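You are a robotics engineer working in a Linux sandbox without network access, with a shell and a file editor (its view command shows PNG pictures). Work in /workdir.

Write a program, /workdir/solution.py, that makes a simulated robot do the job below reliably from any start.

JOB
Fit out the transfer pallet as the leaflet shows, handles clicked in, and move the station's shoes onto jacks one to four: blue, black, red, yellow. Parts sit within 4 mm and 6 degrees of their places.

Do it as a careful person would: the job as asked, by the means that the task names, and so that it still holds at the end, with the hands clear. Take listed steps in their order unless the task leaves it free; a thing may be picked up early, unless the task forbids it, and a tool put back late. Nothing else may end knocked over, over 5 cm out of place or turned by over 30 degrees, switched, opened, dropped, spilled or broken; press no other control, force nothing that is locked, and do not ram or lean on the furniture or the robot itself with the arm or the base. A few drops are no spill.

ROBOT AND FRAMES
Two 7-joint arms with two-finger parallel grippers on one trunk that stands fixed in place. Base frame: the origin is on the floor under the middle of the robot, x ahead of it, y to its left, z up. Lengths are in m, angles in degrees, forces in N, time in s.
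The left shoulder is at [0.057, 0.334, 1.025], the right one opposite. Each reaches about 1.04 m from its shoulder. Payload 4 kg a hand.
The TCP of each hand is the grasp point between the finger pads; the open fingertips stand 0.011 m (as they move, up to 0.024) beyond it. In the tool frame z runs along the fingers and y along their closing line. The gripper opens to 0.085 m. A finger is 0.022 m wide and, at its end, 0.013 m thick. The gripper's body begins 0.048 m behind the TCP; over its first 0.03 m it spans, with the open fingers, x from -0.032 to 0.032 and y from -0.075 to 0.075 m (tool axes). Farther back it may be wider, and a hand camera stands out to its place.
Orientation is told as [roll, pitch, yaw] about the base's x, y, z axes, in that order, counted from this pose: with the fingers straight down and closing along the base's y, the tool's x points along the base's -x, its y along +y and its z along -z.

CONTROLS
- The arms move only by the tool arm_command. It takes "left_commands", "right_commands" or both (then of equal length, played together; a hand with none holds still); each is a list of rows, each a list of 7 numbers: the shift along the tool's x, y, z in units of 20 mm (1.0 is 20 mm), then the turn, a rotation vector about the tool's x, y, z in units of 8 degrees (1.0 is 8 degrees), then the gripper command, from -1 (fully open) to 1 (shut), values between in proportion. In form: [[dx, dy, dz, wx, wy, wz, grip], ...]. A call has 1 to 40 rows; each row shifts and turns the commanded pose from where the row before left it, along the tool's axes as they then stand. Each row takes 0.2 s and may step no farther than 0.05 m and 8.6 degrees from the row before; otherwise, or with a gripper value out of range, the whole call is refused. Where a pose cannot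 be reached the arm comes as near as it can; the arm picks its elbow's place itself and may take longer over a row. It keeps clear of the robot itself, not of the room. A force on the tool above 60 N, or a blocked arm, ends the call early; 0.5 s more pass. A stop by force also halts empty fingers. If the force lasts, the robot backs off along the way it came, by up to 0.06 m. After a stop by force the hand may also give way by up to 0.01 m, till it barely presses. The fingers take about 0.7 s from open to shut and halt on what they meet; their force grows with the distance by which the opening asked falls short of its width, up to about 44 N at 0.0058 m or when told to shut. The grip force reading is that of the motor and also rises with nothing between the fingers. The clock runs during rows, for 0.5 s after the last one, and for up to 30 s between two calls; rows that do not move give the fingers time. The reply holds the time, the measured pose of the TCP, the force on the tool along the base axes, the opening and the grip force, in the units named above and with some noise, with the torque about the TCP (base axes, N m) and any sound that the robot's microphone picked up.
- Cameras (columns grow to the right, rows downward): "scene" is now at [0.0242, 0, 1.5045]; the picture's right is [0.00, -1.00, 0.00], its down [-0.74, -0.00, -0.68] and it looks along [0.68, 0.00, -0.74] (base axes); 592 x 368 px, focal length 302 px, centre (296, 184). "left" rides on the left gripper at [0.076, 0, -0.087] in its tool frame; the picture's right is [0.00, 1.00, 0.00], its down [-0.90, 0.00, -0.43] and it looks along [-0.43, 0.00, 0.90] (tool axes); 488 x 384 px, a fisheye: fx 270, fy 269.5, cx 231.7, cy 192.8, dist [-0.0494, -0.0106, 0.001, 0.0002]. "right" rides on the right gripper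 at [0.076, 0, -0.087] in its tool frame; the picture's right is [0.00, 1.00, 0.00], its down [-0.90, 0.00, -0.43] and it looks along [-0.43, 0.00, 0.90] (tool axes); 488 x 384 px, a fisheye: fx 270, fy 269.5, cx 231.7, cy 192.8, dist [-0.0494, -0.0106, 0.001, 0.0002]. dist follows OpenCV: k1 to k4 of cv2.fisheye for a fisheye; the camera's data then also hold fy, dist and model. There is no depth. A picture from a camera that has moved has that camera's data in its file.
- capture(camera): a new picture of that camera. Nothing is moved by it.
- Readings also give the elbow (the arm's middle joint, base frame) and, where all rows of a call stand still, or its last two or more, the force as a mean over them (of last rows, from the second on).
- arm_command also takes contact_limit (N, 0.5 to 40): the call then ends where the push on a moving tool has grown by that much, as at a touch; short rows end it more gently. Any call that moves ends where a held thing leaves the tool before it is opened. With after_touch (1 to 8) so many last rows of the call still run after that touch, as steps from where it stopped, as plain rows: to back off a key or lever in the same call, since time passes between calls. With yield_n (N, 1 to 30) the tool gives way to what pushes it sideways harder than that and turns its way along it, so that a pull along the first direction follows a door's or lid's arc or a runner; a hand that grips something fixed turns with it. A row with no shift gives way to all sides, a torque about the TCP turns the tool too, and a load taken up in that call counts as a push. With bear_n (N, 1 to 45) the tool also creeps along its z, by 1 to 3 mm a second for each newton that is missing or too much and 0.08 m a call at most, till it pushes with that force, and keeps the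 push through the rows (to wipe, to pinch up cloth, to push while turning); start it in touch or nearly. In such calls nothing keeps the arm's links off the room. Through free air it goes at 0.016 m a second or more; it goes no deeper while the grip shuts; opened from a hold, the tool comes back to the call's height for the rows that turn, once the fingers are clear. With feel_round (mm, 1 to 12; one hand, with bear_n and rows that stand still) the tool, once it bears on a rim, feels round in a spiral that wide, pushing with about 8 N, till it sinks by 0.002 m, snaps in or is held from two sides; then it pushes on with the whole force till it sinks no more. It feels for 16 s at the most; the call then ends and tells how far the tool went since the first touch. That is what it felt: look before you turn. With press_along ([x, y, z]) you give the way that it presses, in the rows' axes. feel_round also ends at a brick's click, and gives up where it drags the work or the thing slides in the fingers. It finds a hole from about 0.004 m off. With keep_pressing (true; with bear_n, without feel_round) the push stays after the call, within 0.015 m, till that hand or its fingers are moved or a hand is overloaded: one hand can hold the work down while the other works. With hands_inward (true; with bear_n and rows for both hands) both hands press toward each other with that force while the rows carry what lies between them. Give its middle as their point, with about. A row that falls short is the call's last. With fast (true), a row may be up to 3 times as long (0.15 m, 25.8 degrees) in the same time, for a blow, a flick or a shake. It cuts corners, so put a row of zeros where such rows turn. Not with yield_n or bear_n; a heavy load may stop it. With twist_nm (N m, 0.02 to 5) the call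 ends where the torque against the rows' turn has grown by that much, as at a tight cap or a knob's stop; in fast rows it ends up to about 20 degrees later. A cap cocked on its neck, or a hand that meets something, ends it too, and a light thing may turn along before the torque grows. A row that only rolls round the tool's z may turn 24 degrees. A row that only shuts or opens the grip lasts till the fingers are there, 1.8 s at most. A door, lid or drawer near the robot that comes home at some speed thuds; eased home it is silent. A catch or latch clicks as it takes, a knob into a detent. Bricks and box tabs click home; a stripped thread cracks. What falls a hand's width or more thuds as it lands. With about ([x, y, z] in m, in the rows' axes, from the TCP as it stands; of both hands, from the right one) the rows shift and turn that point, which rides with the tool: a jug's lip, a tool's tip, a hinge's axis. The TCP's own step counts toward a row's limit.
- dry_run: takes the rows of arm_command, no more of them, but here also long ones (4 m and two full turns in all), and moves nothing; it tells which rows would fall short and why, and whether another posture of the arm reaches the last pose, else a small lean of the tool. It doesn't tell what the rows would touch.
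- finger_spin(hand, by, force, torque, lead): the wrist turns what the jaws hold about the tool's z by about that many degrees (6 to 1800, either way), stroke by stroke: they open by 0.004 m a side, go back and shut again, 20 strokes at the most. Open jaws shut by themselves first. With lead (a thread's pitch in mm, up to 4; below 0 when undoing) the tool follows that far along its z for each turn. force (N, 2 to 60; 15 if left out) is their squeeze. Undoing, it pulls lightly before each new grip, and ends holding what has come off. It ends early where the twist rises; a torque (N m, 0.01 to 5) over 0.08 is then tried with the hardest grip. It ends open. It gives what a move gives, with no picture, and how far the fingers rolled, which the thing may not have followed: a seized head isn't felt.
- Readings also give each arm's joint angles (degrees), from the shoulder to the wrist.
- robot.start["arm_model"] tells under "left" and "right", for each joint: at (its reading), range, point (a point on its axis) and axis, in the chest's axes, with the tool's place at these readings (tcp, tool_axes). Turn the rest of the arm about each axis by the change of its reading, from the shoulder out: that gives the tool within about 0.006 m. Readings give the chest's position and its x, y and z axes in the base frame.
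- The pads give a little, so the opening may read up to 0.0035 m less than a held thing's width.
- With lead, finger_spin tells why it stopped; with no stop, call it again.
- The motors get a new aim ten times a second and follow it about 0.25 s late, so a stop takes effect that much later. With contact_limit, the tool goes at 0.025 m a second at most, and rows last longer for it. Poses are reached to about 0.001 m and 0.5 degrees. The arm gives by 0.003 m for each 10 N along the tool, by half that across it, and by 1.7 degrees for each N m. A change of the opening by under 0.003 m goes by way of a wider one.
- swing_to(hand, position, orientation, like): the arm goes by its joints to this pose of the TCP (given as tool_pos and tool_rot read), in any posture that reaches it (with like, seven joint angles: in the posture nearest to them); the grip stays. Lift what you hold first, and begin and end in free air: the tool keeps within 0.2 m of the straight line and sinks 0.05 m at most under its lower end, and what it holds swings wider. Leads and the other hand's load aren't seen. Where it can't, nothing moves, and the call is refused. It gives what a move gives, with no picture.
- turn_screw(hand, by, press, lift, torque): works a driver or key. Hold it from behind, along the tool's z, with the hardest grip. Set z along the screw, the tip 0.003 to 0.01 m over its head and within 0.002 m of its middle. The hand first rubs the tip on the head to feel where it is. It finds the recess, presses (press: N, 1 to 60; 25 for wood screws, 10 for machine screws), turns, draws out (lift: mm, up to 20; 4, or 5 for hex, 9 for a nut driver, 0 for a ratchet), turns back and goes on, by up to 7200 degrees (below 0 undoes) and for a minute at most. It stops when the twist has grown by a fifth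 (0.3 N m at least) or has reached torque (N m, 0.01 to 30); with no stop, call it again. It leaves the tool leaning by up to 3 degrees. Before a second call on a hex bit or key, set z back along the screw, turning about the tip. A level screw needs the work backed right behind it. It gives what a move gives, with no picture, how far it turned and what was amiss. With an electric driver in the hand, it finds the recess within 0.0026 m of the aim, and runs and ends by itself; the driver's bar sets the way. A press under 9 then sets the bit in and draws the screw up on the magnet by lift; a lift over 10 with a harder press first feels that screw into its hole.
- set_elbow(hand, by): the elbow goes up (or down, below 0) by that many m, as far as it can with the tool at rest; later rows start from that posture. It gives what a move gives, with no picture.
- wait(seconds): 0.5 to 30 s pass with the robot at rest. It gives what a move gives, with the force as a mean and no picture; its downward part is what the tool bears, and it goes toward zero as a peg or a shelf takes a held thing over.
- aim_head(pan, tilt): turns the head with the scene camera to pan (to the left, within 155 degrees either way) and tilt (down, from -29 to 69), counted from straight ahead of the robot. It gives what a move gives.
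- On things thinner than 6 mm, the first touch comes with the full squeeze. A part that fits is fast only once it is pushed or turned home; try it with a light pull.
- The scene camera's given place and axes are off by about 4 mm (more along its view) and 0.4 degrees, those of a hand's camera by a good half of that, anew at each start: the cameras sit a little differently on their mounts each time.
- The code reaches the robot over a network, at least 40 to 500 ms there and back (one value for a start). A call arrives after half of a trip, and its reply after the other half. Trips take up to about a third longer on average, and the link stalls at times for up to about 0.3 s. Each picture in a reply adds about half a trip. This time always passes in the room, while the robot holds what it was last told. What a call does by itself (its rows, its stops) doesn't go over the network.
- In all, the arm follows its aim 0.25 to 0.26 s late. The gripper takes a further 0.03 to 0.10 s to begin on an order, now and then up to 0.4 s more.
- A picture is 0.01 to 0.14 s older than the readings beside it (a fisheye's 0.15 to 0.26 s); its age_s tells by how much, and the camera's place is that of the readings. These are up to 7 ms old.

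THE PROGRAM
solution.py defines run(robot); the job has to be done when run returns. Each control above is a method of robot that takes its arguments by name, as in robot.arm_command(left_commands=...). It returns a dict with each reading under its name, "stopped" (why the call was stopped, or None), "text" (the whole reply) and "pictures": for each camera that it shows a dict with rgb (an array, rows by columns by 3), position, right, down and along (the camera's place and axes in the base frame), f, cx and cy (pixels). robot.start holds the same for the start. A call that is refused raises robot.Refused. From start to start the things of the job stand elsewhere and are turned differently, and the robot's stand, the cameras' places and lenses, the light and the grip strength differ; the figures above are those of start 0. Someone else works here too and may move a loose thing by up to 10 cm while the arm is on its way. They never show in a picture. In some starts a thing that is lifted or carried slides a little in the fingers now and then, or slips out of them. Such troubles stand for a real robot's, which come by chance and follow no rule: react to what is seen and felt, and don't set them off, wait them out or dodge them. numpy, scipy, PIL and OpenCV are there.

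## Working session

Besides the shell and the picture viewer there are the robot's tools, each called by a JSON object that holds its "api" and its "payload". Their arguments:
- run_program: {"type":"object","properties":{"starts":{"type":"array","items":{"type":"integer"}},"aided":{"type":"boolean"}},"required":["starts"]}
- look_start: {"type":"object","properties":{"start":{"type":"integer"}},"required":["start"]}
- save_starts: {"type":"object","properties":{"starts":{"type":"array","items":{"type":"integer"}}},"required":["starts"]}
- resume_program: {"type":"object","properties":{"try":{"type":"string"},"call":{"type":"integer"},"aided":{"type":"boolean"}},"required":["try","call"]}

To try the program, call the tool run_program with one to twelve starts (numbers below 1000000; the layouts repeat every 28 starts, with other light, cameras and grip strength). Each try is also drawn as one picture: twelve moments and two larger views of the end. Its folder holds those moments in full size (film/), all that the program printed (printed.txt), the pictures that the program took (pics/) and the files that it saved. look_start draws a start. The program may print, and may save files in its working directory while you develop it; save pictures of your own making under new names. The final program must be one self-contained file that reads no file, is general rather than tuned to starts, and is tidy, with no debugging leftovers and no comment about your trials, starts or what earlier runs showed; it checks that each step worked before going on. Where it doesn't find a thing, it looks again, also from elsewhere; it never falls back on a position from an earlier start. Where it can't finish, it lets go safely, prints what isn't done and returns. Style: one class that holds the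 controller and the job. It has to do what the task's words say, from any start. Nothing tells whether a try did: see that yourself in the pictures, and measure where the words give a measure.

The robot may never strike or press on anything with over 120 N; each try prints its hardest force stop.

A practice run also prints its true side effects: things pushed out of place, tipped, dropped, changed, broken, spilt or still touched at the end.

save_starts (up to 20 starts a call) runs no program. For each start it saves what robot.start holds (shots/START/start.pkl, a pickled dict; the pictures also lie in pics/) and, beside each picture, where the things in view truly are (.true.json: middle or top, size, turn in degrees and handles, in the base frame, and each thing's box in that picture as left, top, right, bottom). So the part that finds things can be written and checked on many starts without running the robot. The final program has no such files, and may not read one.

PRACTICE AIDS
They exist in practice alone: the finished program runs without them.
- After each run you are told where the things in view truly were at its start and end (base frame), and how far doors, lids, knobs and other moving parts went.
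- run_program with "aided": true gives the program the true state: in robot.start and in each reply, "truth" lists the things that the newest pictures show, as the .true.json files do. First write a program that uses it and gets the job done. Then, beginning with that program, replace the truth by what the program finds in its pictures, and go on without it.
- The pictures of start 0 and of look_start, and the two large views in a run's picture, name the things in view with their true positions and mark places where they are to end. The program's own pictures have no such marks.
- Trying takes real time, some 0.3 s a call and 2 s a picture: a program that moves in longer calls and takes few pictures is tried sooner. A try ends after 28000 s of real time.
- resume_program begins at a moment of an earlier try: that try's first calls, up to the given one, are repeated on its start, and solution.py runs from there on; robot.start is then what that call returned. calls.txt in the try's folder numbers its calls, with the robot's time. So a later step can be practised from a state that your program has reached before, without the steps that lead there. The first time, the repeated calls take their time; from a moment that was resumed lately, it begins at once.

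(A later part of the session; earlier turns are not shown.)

View /workdir/runs/033_start271/film.png

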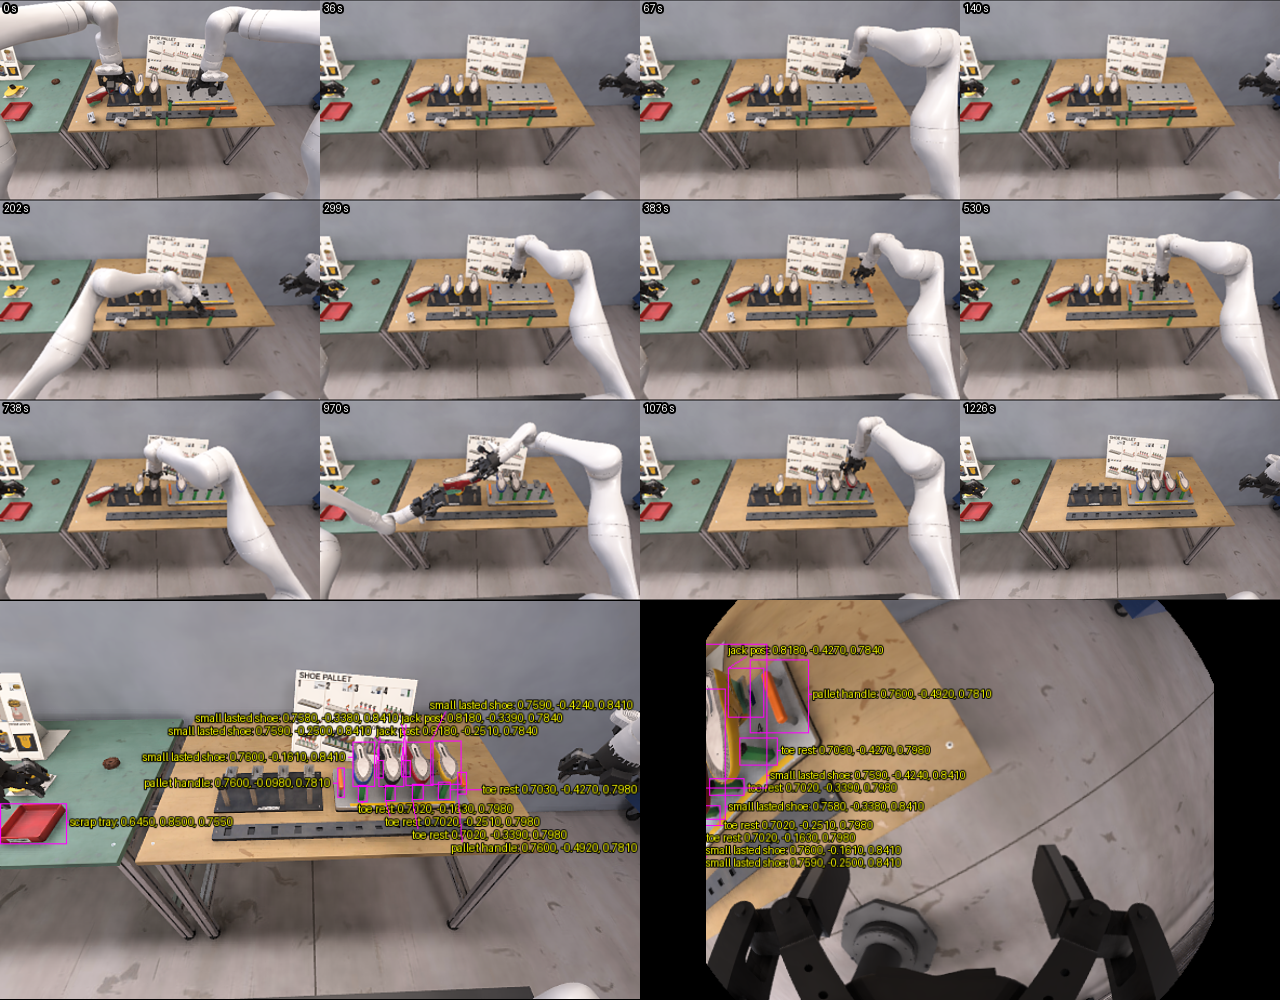

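```bash
cd /workdir; cat src/50_job.py
```

```text
# ---------------------------------------------------------------- the job

PLACES = [(name, pose(np.multiply(point, MM))) for name, point in (
    *(('handle', (0, y, -SOCKET_DEPTH)) for y in (HANDLE_Y, -HANDLE_Y)),
    *(('post', (POST_X, y, -SOCKET_DEPTH)) for y in BAYS),
    *(('rest', (REST_X, y, -SOCKET_DEPTH)) for y in BAYS),
    *((colour, (POST_X, y, PLATE_TOP - SOCKET_DEPTH)) for colour, y in zip(SHOE_ORDER, BAYS)))]
JACKS = [pose(np.multiply((POST_X, y, PLATE_TOP - STATION_SINK), MM)) for y in BAYS]
FIXTURES = {'station': (STATION_HEIGHT, -0.1, 0.1), 'rack': (RACK_HEIGHT, -0.26, -0.1),
            'leaflet': (0, 0.1, 0.34)}      # height of the origin (mm), range of x from the pallet's (m)
STANCES = {'post': [np.eye(3)], 'rest': [np.eye(3)], 'handle': [turn('x', 88), turn('x', -88)],
           'shoe': [turn('YX', 5, 78), turn('YX', 5, -78), turn('x', 180)]}     # how parts can be left on the bench
FARTHEST = 0.84         # m ahead; parts that lie farther out are hard to reach
HALF_TURN = pose(rotation=turn('z', 180))
MOST_MOVES, MOST_SEARCHES, MOST_PRESSES, MOST_SETBACKS = 14, 4, 2, 30


def kind_of(name):
    return 'shoe' if name in SHOE_ORDER else name


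def seats(name, frame):
    """The poses in which a part fills a place."""
    return [frame] if name in SHOE_ORDER else [frame, frame @ HALF_TURN]


def sits(part, frame, distance=0.004, degrees=6):
    """Whether a part's middle and axes are those of a place."""
    middle = pose(part.shape.middle)
    return part.frame is not None and alike(np.array(seats(part.name, frame)) @ middle, part.frame @ middle, distance, degrees).any()


def missing(part, seen, bar=STILL):
    """Whether a part matches too poorly to be there; each false alarm about it lowers the bar."""
    return seen.match < bar - 0.1 * part.alarms


def cheapest(plans):
    return min(plans, key=lambda plan: plan.cost, default=SimpleNamespace(cost=np.inf))


class Job:
    """The controller and the job. A step that goes wrong raises RuntimeError; the next step starts from what is then known."""

    def __init__(self, robot):
        self.robot, self.reply = robot, robot.start
        self.aim = {hand: self.measured(hand) for hand in HANDS}
        self.opening = dict.fromkeys(HANDS, WIDEST)
        self.gains = {camera: np.ones(3, np.float32) for camera in (*HANDS, 'scene')}
        self.mounts = {camera: pose() for camera in self.gains}
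        self.fixtures, self.bench, self.inland = {}, BENCH_HEIGHT, None
        self.parts = [SimpleNamespace(name=name, kind=kind_of(name), shape=shape_of(name), frame=None, last=None, hunch=None, hand=None,
                                      grip=None, hold=None, seeming=None, bar=0.0, unsure=False, width=0.0, clicked=False, errand=None,
                                      moves=0, misses=0, slips=0, presses=0, pushes=0, searches=0, alarms=0, shunned=[]) for name, _ in PLACES]
        self.phantoms = []
        self.pictures, self.setbacks, self.chance = 0, 0, np.random.default_rng(0)

    def run(self):
        checked = False
        for _ in range(200):
            try:
                if self.inland is None:
                    self.survey()
                elif self.step():
                    checked = False
                elif checked:
                    break
                else:
                    self.check()
                    checked = True
            except (RuntimeError, self.robot.Refused) as setback:
                print('Setback:', setback)
                self.setbacks += 1
                if self.setbacks > (3 if self.inland is None else MOST_SETBACKS):
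                    break
        self.finish()

    def step(self):
        """Does the next thing that there is to do; False if there is none."""
        held = [part for part in self.parts if part.hand]
        lost = [part for part in self.parts if part.frame is None and part.searches < MOST_SEARCHES]
        unclicked = [part for part, (name, place) in product(self.parts, PLACES) if part.name == name == 'handle' and not part.clicked
                     and part.presses < MOST_PRESSES and sits(part, self.on_pallet(place), 0.009, 8)]
        if held:
            self.deliver(held[0])
        elif lost:
            self.search(lost[0])
        elif unclicked:
            self.press(unclicked[0])
        elif pairs := self.next_pairs():
            self.fetch(*self.choose(pairs))
        else:
            return False
        return True

    def finish(self):
        for hand in HANDS:
            try:
                if part := self.load(hand):
                    self.abandon(part)
                self.travel(hand, home(hand))
            except (RuntimeError, self.robot.Refused) as setback:
                print('Setback:', setback)
        undone = [f'{name} at {frame[1, 3] / MM:.0f} mm from the middle' for name, frame in PLACES
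                  if self.inland is None or not self.filler(name, frame)]
        print('Not done: ' + '; '.join(undone) if undone else 'The pallet is fitted out.')

    # ------------------------------------------------------------ what goes where

    def on_pallet(self, frame):
        return self.fixtures['pallet'].frame @ frame

    def filler(self, name, place):
        """The part that fills a place on the pallet."""
        return next((part for part in self.parts if part.name == name and not part.hand
                     and sits(part, self.on_pallet(place), 0.004 if name in ('handle', 'post') else 0.003)
                     and (name != 'handle' or part.clicked or part.presses >= MOST_PRESSES)), None)

    def is_placed(self, part):
        return any(self.filler(name, place) is part for name, place in PLACES if name == part.name)

    def loose_parts(self):
        return [part for part in self.parts if part.frame is not None and not self.is_placed(part)]

    def strayed(self, part):
        """Whether a part lies or stands on the pallet."""
        return (np.abs(carry(inverse(self.on_pallet(pose())) @ part.frame, part.shape.middle)[:2]) < (0.1, 0.22)).all()

    def next_pairs(self):
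        """Parts and places of the leaflet's first step that is not done, paired from left to right."""
        for name in dict.fromkeys(name for name, _ in PLACES):
            places = [place for own, place in PLACES if own == name and not self.filler(own, place)]
            parts = [part for part in self.loose_parts() if part.name == name and (part.moves < MOST_MOVES or part.hand)]
            if name in SHOE_ORDER:
                places = [place for place in places if all(self.filler(own, under) for own, under in PLACES
                                                           if own in ('post', 'rest') and under[1, 3] == place[1, 3])]
            if parts and places:
                return list(zip(sorted(parts, key=lambda part: -(part.last if part.hand else part.frame)[1, 3]), places))
        return []

    def goals(self, part, place):
        depth = (18 if part.kind == 'shoe' else SOCKET_DEPTH) * MM
        return [SimpleNamespace(frame=self.on_pallet(seat), local=seat, base='pallet', depth=depth) for seat in seats(part.name, place)]

    def covering(self, part, seat):
        """Loose parts and shoes that a part would meet on its way down into a pose."""
        column = cKDTree(np.concatenate([carry(shifted(seat, UP * up), part.shape.skin) for up in (0, 0.02, 0.04)]))
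        return [other for other in self.things(*self.fixtures.values(), part) if (other.kind == 'shoe' or not self.is_placed(other))
                and column.query(carry(other.frame, other.shape.skin), distance_upper_bound=0.01)[0].min() < 0.004]

    def in_the_way(self, part, place):
        """Parts that lie where this one is to go, or else shoes that leave the hands no room there."""
        seat = self.on_pallet(place)
        over = self.covering(part, seat)
        shoes = [other for other in self.parts if other.kind == 'shoe' != part.kind and self.is_placed(other) and abs(other.frame[1, 3] - seat[1, 3]) < 0.1]
        return over or (shoes if shoes and np.isinf(self.leaving(part, self.goals(part, place), self.obstacles(part))).all() else [])

    def choose(self, pairs):
        """The part to fetch next and its plan: one of this step or, if none can go, one that keeps them from going."""
        plans = []
        for part, place in [pair for pair in pairs if self.strayed(pair[0])] or pairs:
            part = next((other for other in self.in_the_way(part, place) if other.name == part.name and other.moves < MOST_MOVES), part)
            plans.append(cheapest([] if self.in_the_way(part, place) else [self.plan(part, self.goals(part, place))]))
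            plans[-1].part, plans[-1].place = part, place
            if plans[-1].cost < DETOUR:
                break
        best = cheapest(plans)
        part, place = best.part, best.place
        if best.cost > 3 * DETOUR:
            spots = np.array([part.frame[:3, 3], self.on_pallet(place)[:3, 3]])
            blocking = self.in_the_way(part, place)
            near = [other for other in self.loose_parts() if other is not part and np.linalg.norm(other.frame[:3, 3] - spots, axis=1).min() < 0.16]
            for other in blocking or sorted(near, key=lambda other: other.frame[2, 2]):
                worth = DETOUR * (3 if other.frame[2, 2] > 0.9999 else 1.5)
                if other.moves < MOST_MOVES and (blocking or self.plan(part, self.goals(part, place), other).cost < best.cost - worth):
                    aside = self.plan(other, [], clear_of=spots)
                    if blocking or aside.cost < max(best.cost, LAST_RESORT):
                        other.errand = ([], spots)
                        return other, aside
        part.errand = (self.goals(part, place), None)
        return part, best

    # ------------------------------------------------------------ planning

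    def things(self, *without):
        return [thing for thing in (*self.fixtures.values(), *self.parts)
                if thing.frame is not None and not any(thing is other for other in without)]

    def obstacles(self, *without):
        points = np.concatenate([carry(thing.frame, thing.shape.skin) for thing in self.things(*without)])
        return points[points[:, 2] > self.bench + MM].astype(np.float32)

    def whim(self, size=None):
        """Random costs that grow with the setbacks since the last success, so that what fails is not simply repeated."""
        return self.chance.uniform(0, np.clip(1.5 * (self.setbacks - 1), 0, 6), size)

    def prices(self, part, catalog):
        """What each grip costs in each hand; those that have failed cost more."""
        prices = catalog.costs + self.whim((2, len(catalog.costs)))
        for hand, frame, price in part.shunned:
            prices[HANDS.index(hand)] += price * alike(catalog.frames, frame)
        return prices

    def leaving(self, part, goals, obstacles):
        """What it costs each hand to leave a part at a goal with each grip."""
        return np.min([rate(grips_of(part.kind), goal.frame, obstacles, self.bench, release=True)[0] for goal in goals], axis=0)

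    def meeting_spots(self, part):
        """A part in all attitudes between the arms."""
        return pose((self.fixtures['pallet'].frame[0, 3] - 0.11, 0, self.bench + 0.16), ATTITUDES) @ pose(-part.shape.middle)

    def plan(self, part, goals, ignored=None, clear_of=None):
        """The cheapest first leg of a part's way to a goal: there at once, to a place to take it up anew, or to the other hand.
        Failing all that, any grip that lifts it."""
        obstacles, catalog = self.obstacles(part, ignored), grips_of(part.kind)
        prices, spots = self.prices(part, catalog), self.meeting_spots(part)
        if part.hand:
            actual = inverse(part.hold)
            grips = SimpleNamespace(frames=(part.grip if alike(actual, part.grip, 0.004, 4) else actual)[None], widths=np.array([part.width]), margin=0.001)
            costs, openings = np.where(np.array(HANDS) == part.hand, 0, np.inf)[:, None], [0.0]
        else:
            grips = catalog
            costs, openings = rate(catalog, part.frame, obstacles, self.bench)
            costs += prices

        def grip(chosen, k, opening):
            return SimpleNamespace(frame=chosen.frames[k], width=chosen.widths[k], opening=opening)

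        def tipping(frames):        # a part that has swung in the fingers swings on when it is tipped
            swung = ramp(apart(actual, part.grip)[1], 8, 25) if part.hand else 0
            return swung * np.degrees(np.arccos((frames[..., 2, :3] @ part.frame[2, :3]).clip(-1, 1))) / 5

        def carried(target, afterwards):
            there, releases = rate(grips, target.frame, obstacles, self.bench, np.isfinite(costs), True)
            side, k = np.unravel_index((costs + there).argmin(), costs.shape)
            return SimpleNamespace(cost=(costs + there)[side, k] + tipping(target.frame) + afterwards + self.whim(), hand=HANDS[side],
                                   grip=grip(grips, k, openings[k]), target=target, release=releases[k], taking=None)

        best = cheapest([carried(goal, 0) for goal in goals])
        if best.cost > DETOUR + 1 and np.isfinite(costs).any():
            finishing = self.leaving(part, goals, obstacles) if goals else 0 * prices
            onward = prices + (finishing if goals else np.inf)
            parks = [(park, prices + rate(catalog, park.frame, obstacles, self.bench)[0]) for park in self.parks(part, obstacles, clear_of)]
            for further in (False, True):
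                for side, hand in enumerate(HANDS if further else ()):
                    handy = np.min([prices + 2, *(there for _, there in parks)], axis=0)
                    for cost, k, _, _ in meetings(hand, spots, 0, catalog, handy[side], catalog, onward[1 - side]):
                        finishing[side, k] = min(finishing[side, k], cost)
                    onward = np.minimum(onward, prices + finishing)
                for park, there in parks:
                    afterwards = DETOUR + park.price + min((there + finishing).min(), LAST_RESORT + 10 * abs(park.frame[1, 3]))
                    best, onward = cheapest([best, carried(park, afterwards)]), np.minimum(onward, there + afterwards)
                for side, hand in enumerate(HANDS):
                    if costs[side].min() + HAND_OVER + onward[1 - side].min() < best.cost:
                        for cost, k, taken, spot in meetings(hand, spots, tipping(spots), grips, costs[side], catalog, onward[1 - side]):
                            taking = grip(catalog, taken, min(catalog.widths[taken] + SLACKS[0][0], WIDEST))
                            best = cheapest([best, SimpleNamespace(cost=costs[side, k] + cost + self.whim(), hand=hand,
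                                                                   grip=grip(grips, k, openings[k]), target=spot, taking=taking)])
                if best.cost < 5 * DETOUR or not goals:
                    break
        if best.cost > LAST_RESORT and not part.hand:
            rough = grips_of(part.kind, True)
            costs, openings = rate(rough, part.frame, obstacles, self.bench)
            costs += self.prices(part, rough)
            side, k = np.unravel_index(costs.argmin(), costs.shape)
            best = cheapest([best, SimpleNamespace(cost=costs[side, k] + 2 * LAST_RESORT, hand=HANDS[side], grip=grip(rough, k, openings[k]))])
        return best

    def parks(self, part, obstacles, clear_of):
        """Where a part can wait: a shoe on a free jack of the station, any part on a free spot of the bench, or where it was."""
        def nuisance(points):
            return 0 if clear_of is None else 20 * ramp(np.linalg.norm((points[..., None, :] - clear_of)[..., :2], axis=-1).min(axis=-1), 0.2, 0.08)

        tree = cKDTree(obstacles)
        resting = part.last if part.hand else part.frame
        returning = part.hand and resting[2, 2] > 0.9999 and clear_of is None
        parks = [SimpleNamespace(frame=resting, base=None, depth=0.018, price=LAST_RESORT)] if returning else []
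        for jack in JACKS if part.kind == 'shoe' else ():
            frame = self.fixtures['station'].frame @ jack
            there, here = (nuisance(carry(spot, part.shape.middle)) for spot in (frame, resting))
            if (part.hand or not sits(part, frame)) and not self.covering(part, frame) and (clear_of is None or there < max(here - 2, 1)):
                parks.append(SimpleNamespace(frame=frame, local=jack, base='station', depth=0.018, price=0.4 * there))
        if part.kind in ('shoe', 'handle') and resting[2, 2] > 0.9 and (clear_of is None or parks):
            return parks
        stance = max(STANCES[part.kind], key=lambda rotation: rotation[2] @ resting[2, :3])
        spots = PLAN[::2, ::4][self.inland[::2, ::4] > 0.04] + UP * self.bench
        prices = 2 * ramp(self.inland[plan_cells(spots)], 0.13, 0.04) + 2 * ramp(tree.query(spots + UP * 0.09, distance_upper_bound=0.1)[0], 0.1, 0.03)
        prices += nuisance(spots)
        ranks = prices + 4 * np.abs(spots[:, 1]) + 8 * ramp(spots[:, 0], 0.65, 1.0)
        outline, chosen = part.shape.probes - part.shape.middle, []
        for k in np.argsort(ranks)[:1500]:
            if len(chosen) < 4 and all(np.linalg.norm(spots[k] - spot) > 0.06 for spot in chosen):
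                turns = turn('z', np.arange(0, 180, 45) * (2 if part.kind == 'shoe' else 1)) @ stance
                frames = pose(spots[k] - UP * ((part.shape.vertices - part.shape.middle) @ stance[2]).min(), turns)
                free = tree.query(carry(frames, outline), distance_upper_bound=0.02)[0].min(axis=1) > 0.012
                price = prices[k] + (0 if part.kind in ('post', 'rest') else DETOUR)
                parks += [SimpleNamespace(frame=frame @ pose(-part.shape.middle), base=None, depth=0.0, price=price) for frame in frames[free]]
                chosen += [spots[k]] * bool(free.any())
        return parks

    def way_up(self, part):
        """Poses that lift a part: along its axis if it stands, else in four legs that are bent till neither it nor the hand catches on anything."""
        tool, body, points = self.aim[part.hand], self.body(part.hand), carry(part.frame, part.shape.probes)
        obstacles, middle, floor = self.obstacles(part), points.mean(axis=0), carry(tool, body)[:, 2].min()
        obstacles = obstacles[(np.linalg.norm((obstacles - middle)[:, :2], axis=1) < 0.2) & (obstacles[:, 2] > floor - 0.003)]
        close = obstacles[np.linalg.norm((obstacles - middle)[:, :2], axis=1) < part.shape.radius + 0.04]
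        legs = np.c_[np.outer((0.01, 0.03, 0.035, 0.035), UP), np.zeros((4, 3))]

        def lifted(bends):
            steps = (np.arange(1, 25)[:, None] / 6 - np.arange(4)).clip(0, 1) @ (legs + bends)
            return pose(middle + steps[:, :3], spin(steps[:, 3:])) @ pose(-middle) @ tool

        def snags(tools):
            depths = np.r_[intrusion(part.shape, tools @ part.hold, close), floor - carry(tools[:12], body)[..., 2].min(axis=1)]
            return (depths / 0.003 - 0.3).clip(0).sum() + ramp(room(tools, [part.width] * len(tools), obstacles), 0.002, 0).sum()

        def cost(bends):
            tools = lifted(bends)
            return snags(tools) + 0.3 * np.isinf(strain(part.hand, tools)).sum() + ((bends / leeway(30, 30, 30, 25, 25, 25)) ** 2).sum()

        bends, standing = np.zeros((4, 6)), part.frame[2, 2] > 0.93
        if standing or snags(lifted(bends)) < 2:
            return [shifted(tool, 0.03 * (part.frame[:3, 2] if standing else UP))]
        for scale in np.geomspace(1, 0.15, 25):
            changes = self.chance.normal(size=(24, 4, 6)) * scale * leeway(20, 20, 0, 12, 12, 15) * (self.chance.random((24, 4, 6)) < 0.25)
            bends = min([bends, *(bends + changes)], key=cost)
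        return lifted(bends)[5::6]

    def way_out(self, part):
        """The best push along the start of a free slide that takes a part to where it can be gripped, or at least has more room."""
        points, obstacles = carry(part.frame, part.shape.probes), self.obstacles(part)
        ways = turn('z', range(0, 360, 15))[:, None, :, 0] * np.arange(0, 0.305, 0.01)[:, None]
        walls = cKDTree(obstacles[obstacles[:, 2] > points[:, 2].min() + 0.004])
        gaps = walls.query(points + ways[:, :, None], distance_upper_bound=0.03)[0].clip(0, 0.03)
        rubbing, inland = (gaps < 0.004).sum(axis=2), self.inland[plan_cells(points.mean(axis=0) + ways)]
        free = np.minimum.accumulate((rubbing < rubbing[0, 0] + 8) & (inland >= min(inland[0, 0], 0.07)), axis=1)
        ways, gaps = (values[:, 3::3][free[:, 3::3]] for values in (ways, gaps.mean(axis=2)))
        catalog, lengths = grips_of(part.kind), np.linalg.norm(ways, axis=1)
        outward = (ways[:, 0] - max(FARTHEST - points[:, 0].mean(), 0)).clip(0)
        costs, pushes = 25 * lengths + 100 * outward - 200 * gaps + self.whim(len(ways)) + self.chance.uniform(0, part.pushes, len(ways)), []
        gripping = {k: min((rate(catalog, shifted(part.frame, ways[k]), obstacles, self.bench)[0] + catalog.costs).min(), 15) for k in np.argsort(costs)[:50]}
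        for k in sorted(gripping, key=lambda k: costs[k] + gripping[k]):
            if len(pushes) < 6 and all(unit(ways[k]) @ unit(push.way) < 0.9 for push in pushes):
                push = self.pushing(part, ways[k] * min(1, 0.09 / lengths[k]))
                push.cost, push.frees = push.cost + costs[k] + gripping[k], gripping[k] < 15
                pushes.append(push)
        return cheapest(pushes)

    def pushing(self, part, way):
        """Where the shut fingertips best stand to push a part along a level way: low, and in line with its middle."""
        points, facing = carry(part.frame, part.shape.skin), part.shape.skin_normals @ part.frame[:3, :3].T @ unit(way)
        aside = np.abs(np.cross(points - points.mean(axis=0), unit(way))[:, 2]) / part.shape.radius
        behind = np.flatnonzero((facing < -0.4) & (aside < 0.6))
        behind = behind[thinned(points[behind], 20)]
        tips = points[behind] - 0.022 * unit(way) - 0.006 * UP
        tips[:, 2] = tips[:, 2].clip(self.bench + 0.005)
        best = self.poking(part, tips, 6 * aside[behind] + 2 * (1 + facing[behind]) + 20 * (tips[:, 2] - points[:, 2].min()), way)
        best.way = way + 0.01 * unit(way)
        return best

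    def poking(self, part, points, prices, way):
        """The best hand and pose to bring the shut fingertips to one of some points and on along a way."""
        rotations = pointing(*np.meshgrid((5, 15, 25, 35, 45), range(-90, 91, 30), range(-135, 136, 45))).reshape(-1, 3, 3)
        tools = backed(pose(points[:, None], rotations), fingertip(0)).reshape(-1, 4, 4)
        costs = np.repeat(prices, len(rotations)) + 5 * (1 + tools[:, 2, 2]) + self.whim(len(tools))
        costs = costs + [np.maximum(strain(hand, tools), strain(hand, shifted(tools, way))) for hand in HANDS]
        obstacles, best = self.obstacles(part), cheapest([])
        obstacles = obstacles[np.linalg.norm(obstacles - part.frame[:3, 3], axis=1) < 0.4]
        own, stops = carry(part.frame, part.shape.skin), np.linspace((0, 0, 0), way, 1 + int(np.linalg.norm(way) / 0.02))
        for side, k in zip(*np.unravel_index(np.argsort(costs, axis=None)[:4000], costs.shape)):
            if costs[side, k] >= best.cost:
                break
            if room(tools[k, None], [0], own)[0] > 0.002 and (gap := room(shifted(tools[k], stops), np.zeros(len(stops)), obstacles).min()):
                best = cheapest([best, SimpleNamespace(cost=costs[side, k] + 4 * ramp(gap, 0.012, 0) ** 2, hand=HANDS[side], tool=tools[k])])
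        return best
```

```bash
cd /workdir; cat src/55_job.py
```

```text
    # ------------------------------------------------------------ moving

    def measured(self, hand):
        return pose(self.reply[hand + '_tool_pos'], turn('xyz', *self.reply[hand + '_tool_rot']) @ FINGERS_DOWN)

    def width(self, hand):
        return self.reply[hand + '_gripper_width']

    def force(self, hand):
        return np.array(self.reply[hand + '_wrist_force'])

    def load(self, hand):
        return next((part for part in self.parts if part.hand == hand), None)

    def set_aim(self, hand, tool):
        self.aim[hand] = tool
        if part := self.load(hand):
            part.frame = tool @ part.hold

    def take(self, reply):
        self.reply = reply
        self.listen(reply)

    def listen(self, reply):
        """A snap or a pop comes from the handle that is nearest to a hand."""
        snap, pop = reply['text'].rfind('snap'), reply['text'].rfind('pop')
        handles = [part for part in self.parts if part.kind == 'handle' and part.frame is not None]
        if snap != pop and handles:
            handle = min(handles, key=lambda part: min(apart(part.frame, tool)[0] for tool in self.aim.values()))
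            handle.clicked, handle.presses = snap > pop, 0

    def pause(self):
        self.take(self.robot.wait(seconds=0.5))

    def send(self, hand, poses, **limits):
        """Takes a hand through poses that lie a row apart; False if it was stopped on the way."""
        for first in range(0, len(poses), 40):
            chunk = poses[first:first + 40]
            steps = inverse(np.r_[self.aim[hand][None], chunk[:-1]]) @ chunk
            rows = np.c_[steps[:, :3, 3] / 0.02, np.degrees(spin_of(steps[:, :3, :3])) / 8,
                         np.full(len(chunk), 1 - 2 * self.opening[hand] / WIDEST)]
            self.take(self.robot.arm_command(**{hand + '_commands': rows.tolist()}, **limits))
            astray = self.reply['stopped'] or 'out of reach' in self.reply['text']
            self.set_aim(hand, self.measured(hand) if astray else chunk[-1])
            self.feel_load(hand)
            if astray:
                return False
        return True

    def feel_load(self, hand):
        """Notices when a part has left the fingers, or has slid so far that they hold it by a thinner place."""
        part = self.load(hand)
        if part and self.width(hand) < 0.35 * part.width:
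            part.slips += 1
            part.shunned.append((hand, part.grip, 1.5 * (part.last[2, 2] < 0.9999)))
            self.pause()
            if self.width(hand) > 0.003:
                part.width, part.unsure = self.width(hand) + 0.001, True
                raise RuntimeError(f'the {part.name} has slid far in the fingers')
            self.lose(part)
            raise RuntimeError(f'the {part.name} has left the {hand} hand')

    def glide(self, hand, goal, stride=0.02, **limits):
        return self.send(hand, sweep(self.aim[hand], goal, stride=stride), **limits)

    def set_opening(self, hand, opening):
        if opening != self.opening[hand]:
            self.opening[hand] = opening
            self.send(hand, np.array([self.aim[hand]] * 2))

    def relief(self, hand, *others):
        """How high a hand and its load have to pass over each cell of the plan, to clear all things and the other hands."""
        heights = np.zeros(PLAN.shape[:2], np.float32)
        if self.inland is not None:
            points = np.concatenate([self.obstacles(self.load(hand)), *(carry(self.aim[other], hand_shape(85).skin) for other in others)])
            blind = not self.load(hand) or any(part.frame is None for part in self.parts)
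            heights[self.inland > -0.03] = self.bench + (0.11 if blind else 0.005)
            np.maximum.at(heights, plan_cells(points), points[:, 2])
        return cv2.dilate(heights, cv2.getStructuringElement(cv2.MORPH_ELLIPSE, (9, 9))) + 0.022

    def body(self, hand):
        """Points on a hand and on what it holds, in the tool frame."""
        part, skin = self.load(hand), hand_shape(round(self.width(hand) / MM)).skin
        return np.r_[skin, carry(part.hold, part.shape.probes)] if part else skin

    def headroom(self, hand, tools):
        """By how much each tool pose has to be raised to pass over all that is under the hand and its load,
        which may hang any way about the pads once it has slid."""
        points, part = self.body(hand), self.load(hand)
        if part and part.unsure:
            pads = pose((0, 0, fingertip(part.width) - 0.01))
            swings = pads @ pose(rotation=turn('y', range(0, 360, 20))) @ inverse(pads)
            points = np.concatenate([points, *carry(swings @ part.hold, part.shape.probes)])
        return under(self.relief(hand, OTHER[hand]), carry(tools, points))

    def travel(self, hand, goal):
        """Up, over all that stands between, and down to a pose."""
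        for attempt in range(3):
            if alike(self.aim[hand], goal, 0.004, 2):
                return
            joints = self.reply[hand + '_joint angles']
            if attempt or joints[1] < 0 or abs(joints[2]) > 75 and not self.load(hand):
                self.unwind(hand)
            twist, stride = SIDE[hand] * self.reply[hand + '_joint angles'][6], 0.025 if self.load(hand) else 0.035
            path = course(hand, self.aim[hand], goal, twist, stride)
            needed = maximum_filter(path[:, 2, 3] + self.headroom(hand, path), 3, mode='nearest')
            path[:, 2, 3] = np.minimum(np.maximum.accumulate(needed), np.maximum.accumulate(needed[::-1])[::-1])
            self.send(hand, through(self.aim[hand], *(within_reach(hand, tool) for tool in path), goal, stride=stride))
            if self.reply['stopped'] and 'left the tool' not in self.reply['text']:
                self.glide(hand, shifted(self.aim[hand], 0.03 * UP), contact_limit=10)
                raise RuntimeError(f'the {hand} arm has met something')
        if not alike(self.aim[hand], goal, 0.008, 4):
            raise RuntimeError(f'the {hand} hand did not get where it was sent')

    def unwind(self, hand):
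        """Lifts a hand clear and brings its arm back to the posture with the elbow up."""
        self.glide(hand, within_reach(hand, shifted(self.aim[hand], UP * self.headroom(hand, shifted(self.aim[hand], -UP * 0.06)))))
        tool = self.aim[hand]
        _, roll, bend, twist = posture(hand, tool)
        like = [-SIDE[hand] * bearing(hand, backed(tool, WRIST)[:3, 3]), 35, 0, 80, SIDE[hand] * roll, bend, SIDE[hand] * twist]
        try:
            self.take(self.robot.swing_to(hand=hand, position=tool[:3, 3].tolist(), like=np.array(like).tolist(),
                                          orientation=Rotation.from_matrix(tool[:3, :3] @ FINGERS_DOWN).as_euler('xyz', degrees=True).tolist()))
        except self.robot.Refused:
            self.take(self.robot.set_elbow(hand=hand, by=0.3))
        self.set_aim(hand, self.measured(hand))
        self.feel_load(hand)

    def call_on(self, hand):
        """Gets the other arm out of this one's way."""
        self.travel(OTHER[hand], home(OTHER[hand]))

    def back_off(self, hand, distance=APPROACH):
        self.glide(hand, backed(self.aim[hand], distance), stride=0.01)

    def relax(self, hand, idle):
        """Gives way to what pushes a hand sideways."""
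        for _ in range(2):
            self.pause()
            push = (self.force(hand) - idle) * (1, 1, 0)
            if np.linalg.norm(push) < 2.5:
                break
            self.glide(hand, shifted(self.aim[hand], np.clip(0.25 * MM * push, -0.003, 0.003)))

    # ------------------------------------------------------------ seeing

    def look(self, camera):
        self.pause()
        reply = self.robot.capture(camera=camera)
        self.listen(reply)
        picture = reply['pictures'][camera]
        self.pictures += 1
        view = develop(picture, self.gains[camera])
        self.gains[camera], view.camera = view.gain, camera
        frame = pose(picture['position'], Rotation.from_matrix(np.c_[picture['right'], picture['down'], picture['along']]).as_matrix())
        if camera in HANDS:
            tool = frame @ inverse(CAMERA)
            self.set_aim(camera, pose((tool + self.measured(camera))[:3, 3] / 2, tool[:3, :3]))
            self.feel_load(camera)
            frame = self.aim[camera] @ CAMERA
        view.frame, view.hands = frame @ self.mounts[camera], []
        for hand, tool in self.aim.items():
            elbow = np.array(self.reply[hand + '_elbow'])
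            view.hands += [(hand_shape(round(self.width(hand) / MM)), tool), limb(shoulder(hand), elbow), limb(elbow, backed(tool, WRIST)[:3, 3])]
        return expect(view, self.things())

    def render(self, views, *without):
        return [expect(view, self.things(*without)) for view in views]

    def look_from(self, hand, tools):
        views = []
        for tool in tools:
            self.travel(hand, tool)
            self.set_opening(hand, WIDEST)
            views.append(self.look(hand))
        return views

    def look_round(self, hand, point, count=4, ahead=-1.0):
        """Pictures of a point from several sides; ahead is the least part of the line of sight that lies along x."""
        self.call_on(hand)
        tools = vantages(hand, point, 0.24, self.bench + 0.15, self.pictures)
        return self.look_from(hand, unlike(hand, tools[(tools @ CAMERA)[:, 0, 2] > ahead][:130], count))

    def tour(self):
        """Pictures of all that the arms can reach, from the head and from both hands; each tour takes them a little differently."""
        for hand in HANDS:
            self.travel(hand, home(hand))
        views = [self.look('scene')]
        for hand, sideways in (('left', (0.47, 0.15)), ('right', (-0.5, -0.15))):
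            points = [(0.59, sideways[0], 0), (0.78, 0.85 * sideways[0], 0), (0.78, 0.7 * sideways[1], 0), (0.59, sideways[1], 0)]
            points = points + UP * (self.bench + 0.02) + np.random.default_rng(self.pictures).uniform(-0.03, 0.03, (4, 3)) * (0.5, 1, 0)
            self.call_on(hand)
            views += self.look_from(hand, [looking_at(point, pointing(tilt), 0.33) for point, tilt in zip(points, (20, 32, 32, 20))])
        return views

    def survey(self):
        """Finds the pallet, calibrates the cameras on it, then finds all else."""
        views = self.tour()
        pallet = find_fixture(views, 'pallet', self.bench + PALLET_HEIGHT * MM, 0.55, 0.95)
        if pallet.quality < 0.15:
            raise RuntimeError('the pallet is not in the pictures')
        for hand in HANDS[::-1]:
            views += self.look_round(hand, carry(pallet.frame, (0, 0.07 * SIDE[hand] + 0.07, 0)))
        frame, errors = calibrate(views, shape_of('pallet'), pallet.frame)
        for view in views:
            view.frame = view.frame @ errors[view.camera]
        if fit(views, shape_of('pallet'), frame, leeway(*[0.1] * 6), reaches=(2,))[1] < 0.45:
            raise RuntimeError('what looked like the pallet does not fit its shape')
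        self.mounts = {camera: mount @ errors[camera] for camera, mount in self.mounts.items()}
        self.settle_in(views, frame)

    def settle_in(self, views, frame):
        self.fixtures = {'pallet': SimpleNamespace(shape=shape_of('pallet'), frame=frame)}
        x, self.bench = frame[0, 3], frame[2, 3] - PALLET_HEIGHT * MM
        self.inland = bench_map(views, self.bench)
        for kinds in (['shoe'], TELLTALES):
            for name, (height, nearest, farthest) in FIXTURES.items():
                wide = self.render(views[:9], self.fixtures.get(name))
                found = find_fixture(wide, name, self.bench + height * MM, x + nearest, x + farthest)
                self.fixtures[name] = SimpleNamespace(shape=shape_of(name), frame=found.frame)
            self.locate(views, kinds)
        self.refit(views, 'station', leeway(5, 5, 1, 0.01, 0.01, 2))

    def refit(self, views, name, errors):
        """Fits a fixture anew, and looks for it if it does not show where it was; what stands in the pallet goes with it."""
        fixture = self.fixtures[name]
        seen = judged(views, fixture.shape, *fit(self.render(views, fixture), fixture.shape, fixture.frame, errors, reaches=(6, 4, 3, 2, 2)))
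        if seen.agreeing < 0.3 and seen.covered > 0.1:
            x, _, height = fixture.frame[:3, 3]
            seen = find_fixture(self.render([*views, self.look('scene')], fixture), name, height, x - 0.12, x + 0.12)
        if seen.agreeing > 0.35:
            before = fixture.frame
            for part in [self.filler(*place) for place in PLACES if name == 'pallet']:
                if part:
                    part.frame = seen.frame @ inverse(before) @ part.frame
            fixture.frame = seen.frame
            if not alike(before, seen.frame, 0.015, 5):
                raise RuntimeError(f'the {name} has moved')

    def lose(self, part):
        if part.hand:
            part.last = shifted(part.frame, UP * (self.bench - part.frame[2, 3]))
        elif part.frame is not None:
            part.last = part.frame
        part.frame, part.hand, part.hunch = None, None, part.last

    def review(self, views, *without):
        """Checks the resting parts that show well, shoes first. One that has moved a little is placed anew; one that is gone
        counts as lost, unless a lost shoe may be hiding it."""
        self.render(views)
        for part in self.things(*self.fixtures.values(), *without)[::-1]:
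            close = [view for view in views if np.linalg.norm(view.frame[:3, 3] - part.frame[:3, 3]) < 0.42]
            shoes = self.shoes_over(part)
            if not close or part.hand or part.clicked or resemblance(close, part.shape, part.frame)[1] < 0.4 or any(map(self.is_placed, shoes)):
                continue
            stays = judged(close, part.shape, *fit(self.render(close, part), part.shape, part.frame, leeway(*[0.15] * 6), reaches=(3, 2)))
            if stays.match < PLAIN:
                seen = polish(close, part.shape, [part.frame], self.ground()) if len(close) > 2 else judged(
                    close, part.shape, *fit(close, part.shape, part.frame, leeway(2, 2, 2, 1.5, 1.5, 2), reaches=(5, 3, 2)))
                bar = STILL - 0.15 * bool(shoes)
                if len(close) > 2 and seen.match > max(stays.match + 0.1, 0.55) and not sits(part, seen.frame, 0.003, 4):
                    part.frame = self.grounded(seen.frame)
                elif missing(part, stays, bar) and (len(close) > 2 or missing(part, seen, bar)):
                    if part.kind == 'shoe' or not any(shoe.searches < 2 for shoe in self.lost('shoe')):
                        self.lose(part)
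            self.render(close)

    def shoes_over(self, part):
        point = carry(part.frame, part.shape.middle)
        shoes = [other for other in self.parts if other.kind == 'shoe' != part.kind and other.frame is not None and not other.hand]
        return [shoe for shoe in shoes if np.linalg.norm((carry(shoe.frame, shoe.shape.probes) - point)[:, :2], axis=1).min() < 0.015]
< truncated lines 272-440 >
...e} is not where it was')
        middle, before, part.frame = pose(part.shape.middle), part.frame, seen.frame
        if not alike(before @ middle, part.frame @ middle, 0.008, 10):
            raise RuntimeError(f'the {part.name} has shifted')

    def doubt(self, part, fresh):
        """How far a part may be from where it is thought to be: not tilted if it stands upright, and a shoe that has just
        been seen on a pin can only turn about that. Returns errors and their axes."""
        sideways = 7 if fresh else 2.5
        if part.hand or part.frame[2, 2] < 0.9999:
            return leeway(sideways, sideways, 2, 2, 2, sideways), None
        if part.kind == 'shoe' and not fresh:
            return leeway(0.1, 0.1, 0.01, 0.01, 0.01, sideways), part.frame
        return leeway(sideways, sideways, 0.01 if part.kind == 'shoe' else 1.5, 0.01, 0.01, sideways), None

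    def attach(self, hand, part, grip):
        """Measures a part in the shut fingers before it is moved."""
        view, = self.render([self.look(hand)], part)
        seen = follow([view], part.shape, part.frame, *self.doubt(part, False))
        part.hand, part.grip, part.width, part.misses = hand, grip.frame, self.width(hand) + 0.001, 0
        self.note_hold(part, seen.frame if seen.match > STILL - 0.1 else part.frame, view)

    def note_hold(self, part, frame, view):
        """Keeps how a part lies in the hand, and how it looks from there so that a slide will show."""
        part.frame, part.hold, part.unsure = frame, inverse(self.aim[part.hand]) @ frame, False
        part.seeming = as_seen(view, part.shape, frame)
        seen = judged([view], part.seeming, *fit([view], part.seeming, frame, leeway(*[0.1] * 6), reaches=(2,)))
        part.bar = min(seen.match - 0.15, 0.66 if part.kind == 'rest' else 0.55)

    def play(self, part):
        """How a held part may have moved between the pads: mostly down, or about their closing line. Returns errors and their axes."""
        pads = backed(self.aim[part.hand], 0.01 - fingertip(part.width))
        down = np.degrees(np.arctan2(-pads[2, 0], -pads[2, 2]))
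        return leeway(2.5, 0.5, 4, 0.6, 9 if part.kind == 'shoe' else 5, 0.8), pads @ pose(rotation=turn('y', down))

    def sight_load(self, part):
        """Follows a small slide of a held part in that hand's picture; after a large one its pose is unsure."""
        view, = self.render([self.look(part.hand)], part)
        seen = follow([view], part.seeming, part.frame, *self.play(part))
        shows = not missing(part, seen, part.bar)
        part.unsure |= not shows or not alike(seen.frame, part.frame, 0.012, 9)
        sagged = part.kind == 'shoe' and abs(spin_of(seen.frame[:3, :3] @ part.frame[:3, :3].T) @ self.aim[part.hand][:3, 1]) > np.radians(1.2)
        if shows and (sagged or edge_shift(view, part.seeming, part.frame, seen.frame) > 2.5):
            part.frame, part.hold = seen.frame, inverse(self.aim[part.hand]) @ seen.frame
        return view

    def measure_load(self, part):
        """Measures a part that is held between the arms in pictures from both hands; False if it does not show there."""
        other = OTHER[part.hand]
        tools = vantages(other, carry(part.frame, part.shape.middle), 0.17 + 1.2 * part.shape.radius, self.bench + 0.13, self.pictures)
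        clear = self.headroom(other, tools) == 0
        views = self.look_from(other, unlike(other, tools[clear & np.isfinite(reaching_over(other, tools))][:80], 2 + part.unsure))
        views = self.render(views + [self.look(part.hand)], part)
        errors, axes = self.play(part)
        errors = np.hypot(errors, leeway(1, 1.5, 1, 2, 1, 2))
        seen = track(views, part.shape, part.frame, errors, axes)
        if seen.match < PLAIN:
            seen = max(seen, track(views, part.shape, part.frame, errors * (3, 1.5, 2, 3, 5, 3), axes), key=merit_of)
        self.note_hold(part, seen.frame, views[-1])
        part.unsure = seen.match < STILL - 0.05
        return not part.unsure

    def inspect(self, part):
        """Shows a held part to the other hand, tipping it as little as may be; if it has not slid, that was a false alarm."""
        hand, before = part.hand, part.hold
        tools = self.meeting_spots(part) @ inverse(part.hold)
        tool = tools[(reaching_over(hand, tools) - 10 * ATTITUDES[:, 2] @ part.frame[2, :3]).argmin()]
        self.call_on(hand)
        self.travel(hand, within_reach(hand, shifted(tool, UP * self.headroom(hand, tool))))
        found = self.measure_load(part)
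        part.alarms = (part.alarms + 1) * alike(before, part.hold, 0.004, 3)
        return found

    def deliver(self, part):
        part.moves += 0.5
        part.shunned += [(part.hand, part.grip, 1.5)] * bool(part.unsure)
        if part.moves > MOST_MOVES + 1 or part.unsure and not self.inspect(part):
            return self.abandon(part)
        goals, clear_of = part.errand
        plan = self.plan(part, goals if part.moves < MOST_MOVES and part.misses < 2 else [], clear_of=clear_of)
        if not np.isfinite(plan.cost):
            self.abandon(part)
        elif plan.taking:
            self.hand_over(part, plan)
        else:
            self.set_down(part, plan)

    def hand_over(self, part, plan):
        def skins(frame):
            taken = frame @ plan.taking.frame
            return np.concatenate([carry(tool, self.body(taker)) for tool in (taken, backed(taken, 2 * APPROACH))])

        giver, taker = part.hand, OTHER[part.hand]
        self.call_on(giver)
        given, taken, relief = plan.target @ inverse(part.hold), plan.target @ plan.taking.frame, self.relief(giver)
        shifts = np.array(list(product((-0.06, -0.03, 0, 0.03), (-0.06, -0.03, 0, 0.03, 0.06), [0.0])))
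        shifts[:, 2] = under(relief, np.r_[carry(given, self.body(giver)), skins(plan.target)] + shifts[:, None])
        effort = sum(strain(hand, shifted(tool, shifts)).clip(0, 20) for hand, tool in ((giver, given), (taker, taken), (taker, backed(taken, APPROACH))))
        self.travel(giver, within_reach(giver, shifted(given, shifts[(effort + 15 * np.linalg.norm(shifts, axis=1)).argmin()])))
        before = part.hold
        if not self.measure_load(part):
            return self.abandon(part)
        if not alike(before @ plan.taking.frame, part.hold @ plan.taking.frame, 0.008, 8) or under(relief, skins(part.frame)) > 0.02:
            return
        try:
            self.travel(taker, within_reach(taker, backed(part.frame @ plan.taking.frame, 2 * APPROACH)))
            self.glide(taker, backed(part.frame @ plan.taking.frame, APPROACH), contact_limit=8)
            self.close_on(taker, part, plan.taking)
        except RuntimeError:
            part.shunned.append((taker, plan.taking.frame, 4))
            raise
        release = part.width + SLACKS[0][0]
        self.attach(taker, part, plan.taking)
        self.set_opening(giver, min(release, WIDEST))
        self.back_off(giver, 2 * APPROACH)
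        self.call_on(taker)
        self.sight_load(part)

    def set_down(self, part, plan):
        """Brings a part over its place, lowers it till it sits, and lets go."""
        hand, target = part.hand, plan.target
        hover = UP * (target.depth + 0.018)
        self.call_on(hand)
        self.travel(hand, shifted(target.frame, hover) @ inverse(part.hold))
        for spiral in (5, 8):
            seat = self.line_up(part, target, hover)
            if not alike(inverse(part.hold), plan.grip.frame, 0.006, 4.5):
                return
            if self.insert(part, seat, target, spiral):
                break
            self.glide(hand, shifted(self.aim[hand], UP * (hover[2] - self.height_over(part, seat))), stride=0.005)
        else:
            part.misses, part.unsure = part.misses + 1, True
            part.shunned += [(hand, inverse(part.hold), 4)] * (part.misses > 1)
            part.moves += 2 * (part.misses > 2)
            raise RuntimeError(f'the {part.name} does not go into its place')
        part.hand, part.frame, part.alarms, part.slips = None, seat, 0, 0
        if target.base == 'pallet':
            self.setbacks = 0
            for other in self.parts:
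                other.moves = min(other.moves, MOST_MOVES - 4)
        self.set_opening(hand, plan.release)
        self.back_off(hand)
        view = self.look(hand)
        if part.kind == 'shoe' and target.depth:
            seen = track(self.render([view], part), part.shape, seat, *self.doubt(part, False))
            part.frame = seen.frame if seen.match > PLAIN else seat
        self.review([view])

    def line_up(self, part, target, hover):
        """Measures part and place in one picture taken from over the place; returns the part's pose when it sits."""
        hand, seat = part.hand, target.frame
        for _ in range(3):
            view = self.sight_load(part)
            if part.unsure:
                raise RuntimeError(f'the {part.name} has slid in the fingers')
            if target.base:
                self.refit([view], target.base, leeway(1.5, 1.5, 0.5, 0.01, 0.01, 0.2))
                seat = self.fixtures[target.base].frame @ target.local
            goal = shifted(seat, hover) @ inverse(part.hold)
            if alike(self.aim[hand], goal, 0.008, 3):
                break
            self.glide(hand, goal, stride=0.006)
        return seat

    def height_over(self, part, seat):
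        return (self.measured(part.hand) @ part.hold)[2, 3] - seat[2, 3]

    def bear_down(self, hand, poses, force, **how):
        """Takes a hand through poses while it pushes straight down."""
        self.send(hand, poses, bear_n=force, press_along=(-UP @ self.aim[hand][:3, :3]).tolist(), **how)
        self.set_aim(hand, self.measured(hand))

    def insert(self, part, seat, target, spiral):
        """Lowers a part till it touches, feels for the hole if that is the rim, and presses it home; True if it is in."""
        hand, tool = part.hand, seat @ inverse(part.hold)
        snapping = part.kind == 'handle' and target.base

        def on_rim():
            return self.height_over(part, seat) > max(target.depth - 0.006, 0.005)

        def home():
            return part.clicked if snapping else self.height_over(part, seat) < 0.0025

        self.set_aim(hand, self.measured(hand))
        idle = self.force(hand)
        self.send(hand, through(self.aim[hand], shifted(tool, UP * (target.depth + 0.01)), shifted(tool, -UP * 0.008), stride=0.0015), contact_limit=3)
        if target.depth and on_rim():
            touch = self.height_over(part, seat)
            self.bear_down(hand, self.aim[hand][None], 3, feel_round=spiral)
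            if touch > target.depth + 0.002 and touch - self.height_over(part, seat) > 0.75 * target.depth:      # it hangs lower than it seemed
                part.frame = shifted(part.frame, UP * (target.depth - touch))
                part.hold = inverse(self.aim[hand]) @ part.frame
        for force in (6, 10) if target.depth else ():
            if not home() and not on_rim():
                self.relax(hand, idle)
                self.glide(hand, shifted(self.aim[hand], -UP * (self.height_over(part, seat) + (force + 4) * MM)), stride=0.0015, contact_limit=force)
        if part.clicked:
            return True
        if abs(self.height_over(part, seat)) > 0.004:
            self.sight_load(part)
        if part.kind == 'shoe' and target.depth and not on_rim():
            self.relax(hand, idle)
            frame = self.measured(hand) @ part.hold
            self.glide(hand, pose(frame[:3, 3], turn('z', heading(seat) - heading(frame))) @ pose(-frame[:3, 3]) @ self.aim[hand])
        return not target.depth or not part.unsure and self.height_over(part, seat) < (0.005 if part.kind in ('post', 'rest') else 0.008)

    def abandon(self, part):
        """Lowers a part that has nowhere to go, as it is held, onto a free spot of the bench and lets go."""
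        hand, middle = part.hand, carry(part.frame, part.shape.middle)
        spots = PLAN[::5, ::5][self.inland[::5, ::5] > 0.05] + UP * self.bench
        gaps = cKDTree(self.obstacles(part)).query(spots, distance_upper_bound=0.1)[0]
        prices = 4 * ramp(gaps, 0.1, 0.02) + 8 * ramp(self.inland[plan_cells(spots)], 0.16, 0.05) + np.linalg.norm(spots - middle, axis=1)
        prices += 8 * ramp(spots[:, 0], FARTHEST - 0.06, FARTHEST + 0.1)
        height = middle[2] - carry(self.aim[hand], self.body(hand))[:, 2].min()
        tools = pose(spots[:, None] + UP * (height + 0.03), turn('z', range(-90, 91, 30))) @ pose(-middle) @ self.aim[hand]
        prices = (prices[:, None] + strain(hand, tools).clip(0, 20) + strain(hand, shifted(tools, UP * 0.1)).clip(0, 20)).ravel()
        best = np.argsort(prices)[:500]
        tools = tools.reshape(-1, 4, 4)[best]
        tool = tools[(prices[best] + 60 * self.headroom(hand, tools)).argmin()]
        with suppress(RuntimeError):
            self.call_on(hand)
            self.travel(hand, shifted(tool, UP * self.headroom(hand, tool)))
        lowest = carry(self.aim[hand], self.body(hand))[:, 2].min()
        self.glide(hand, shifted(self.aim[hand], UP * (self.bench - 0.01 - lowest)), stride=0.004, contact_limit=3)
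        self.let_go(part)

    def let_go(self, part):
        """Opens the hand where a part bears on something; how it then lies has to be looked for."""
        hand, part.hand = part.hand, None
        self.lose(part)
        self.set_opening(hand, min(part.width + SLACKS[0][0], WIDEST))
        self.back_off(hand)

    def poke(self, plan, way, force):
        """Brings the shut fingertips to a pose, goes on along a way till they push with a force, and backs off; True if they got to its end."""
        self.call_on(plan.hand)
        self.travel(plan.hand, backed(plan.tool, APPROACH))
        self.set_opening(plan.hand, 0.0)
        if free := self.glide(plan.hand, plan.tool, stride=0.005, contact_limit=5):
            free = self.glide(plan.hand, shifted(plan.tool, way), stride=0.004, contact_limit=force)
            self.glide(plan.hand, shifted(self.aim[plan.hand], -0.006 * unit(way)))
        self.back_off(plan.hand)
        return free

    def press(self, part):
        """Presses a handle that stands in its holes till it clicks."""
        part.presses += 1
        points = carry(part.frame, [(x, 0, part.shape.vertices[:, 2].max() + 0.012) for x in (0, -0.015, 0.015)])
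        plan = self.poking(part, points, (0, 1, 1), np.zeros(3))
        if np.isfinite(plan.cost):
            self.poke(plan, -UP * 0.035, 10 + 10 * part.presses)

    def push(self, part, plan):
        """Pushes a part along the bench, then looks where it has got to; a push that is blocked counts twice."""
        part.pushes, part.slips = part.pushes + 1, min(part.slips, 1)
        part.pushes += not self.poke(plan, plan.way, 8)
        part.frame = shifted(part.frame, 0.7 * plan.way)
        self.lose(part)


def run(robot):
    Job(robot).run()
```

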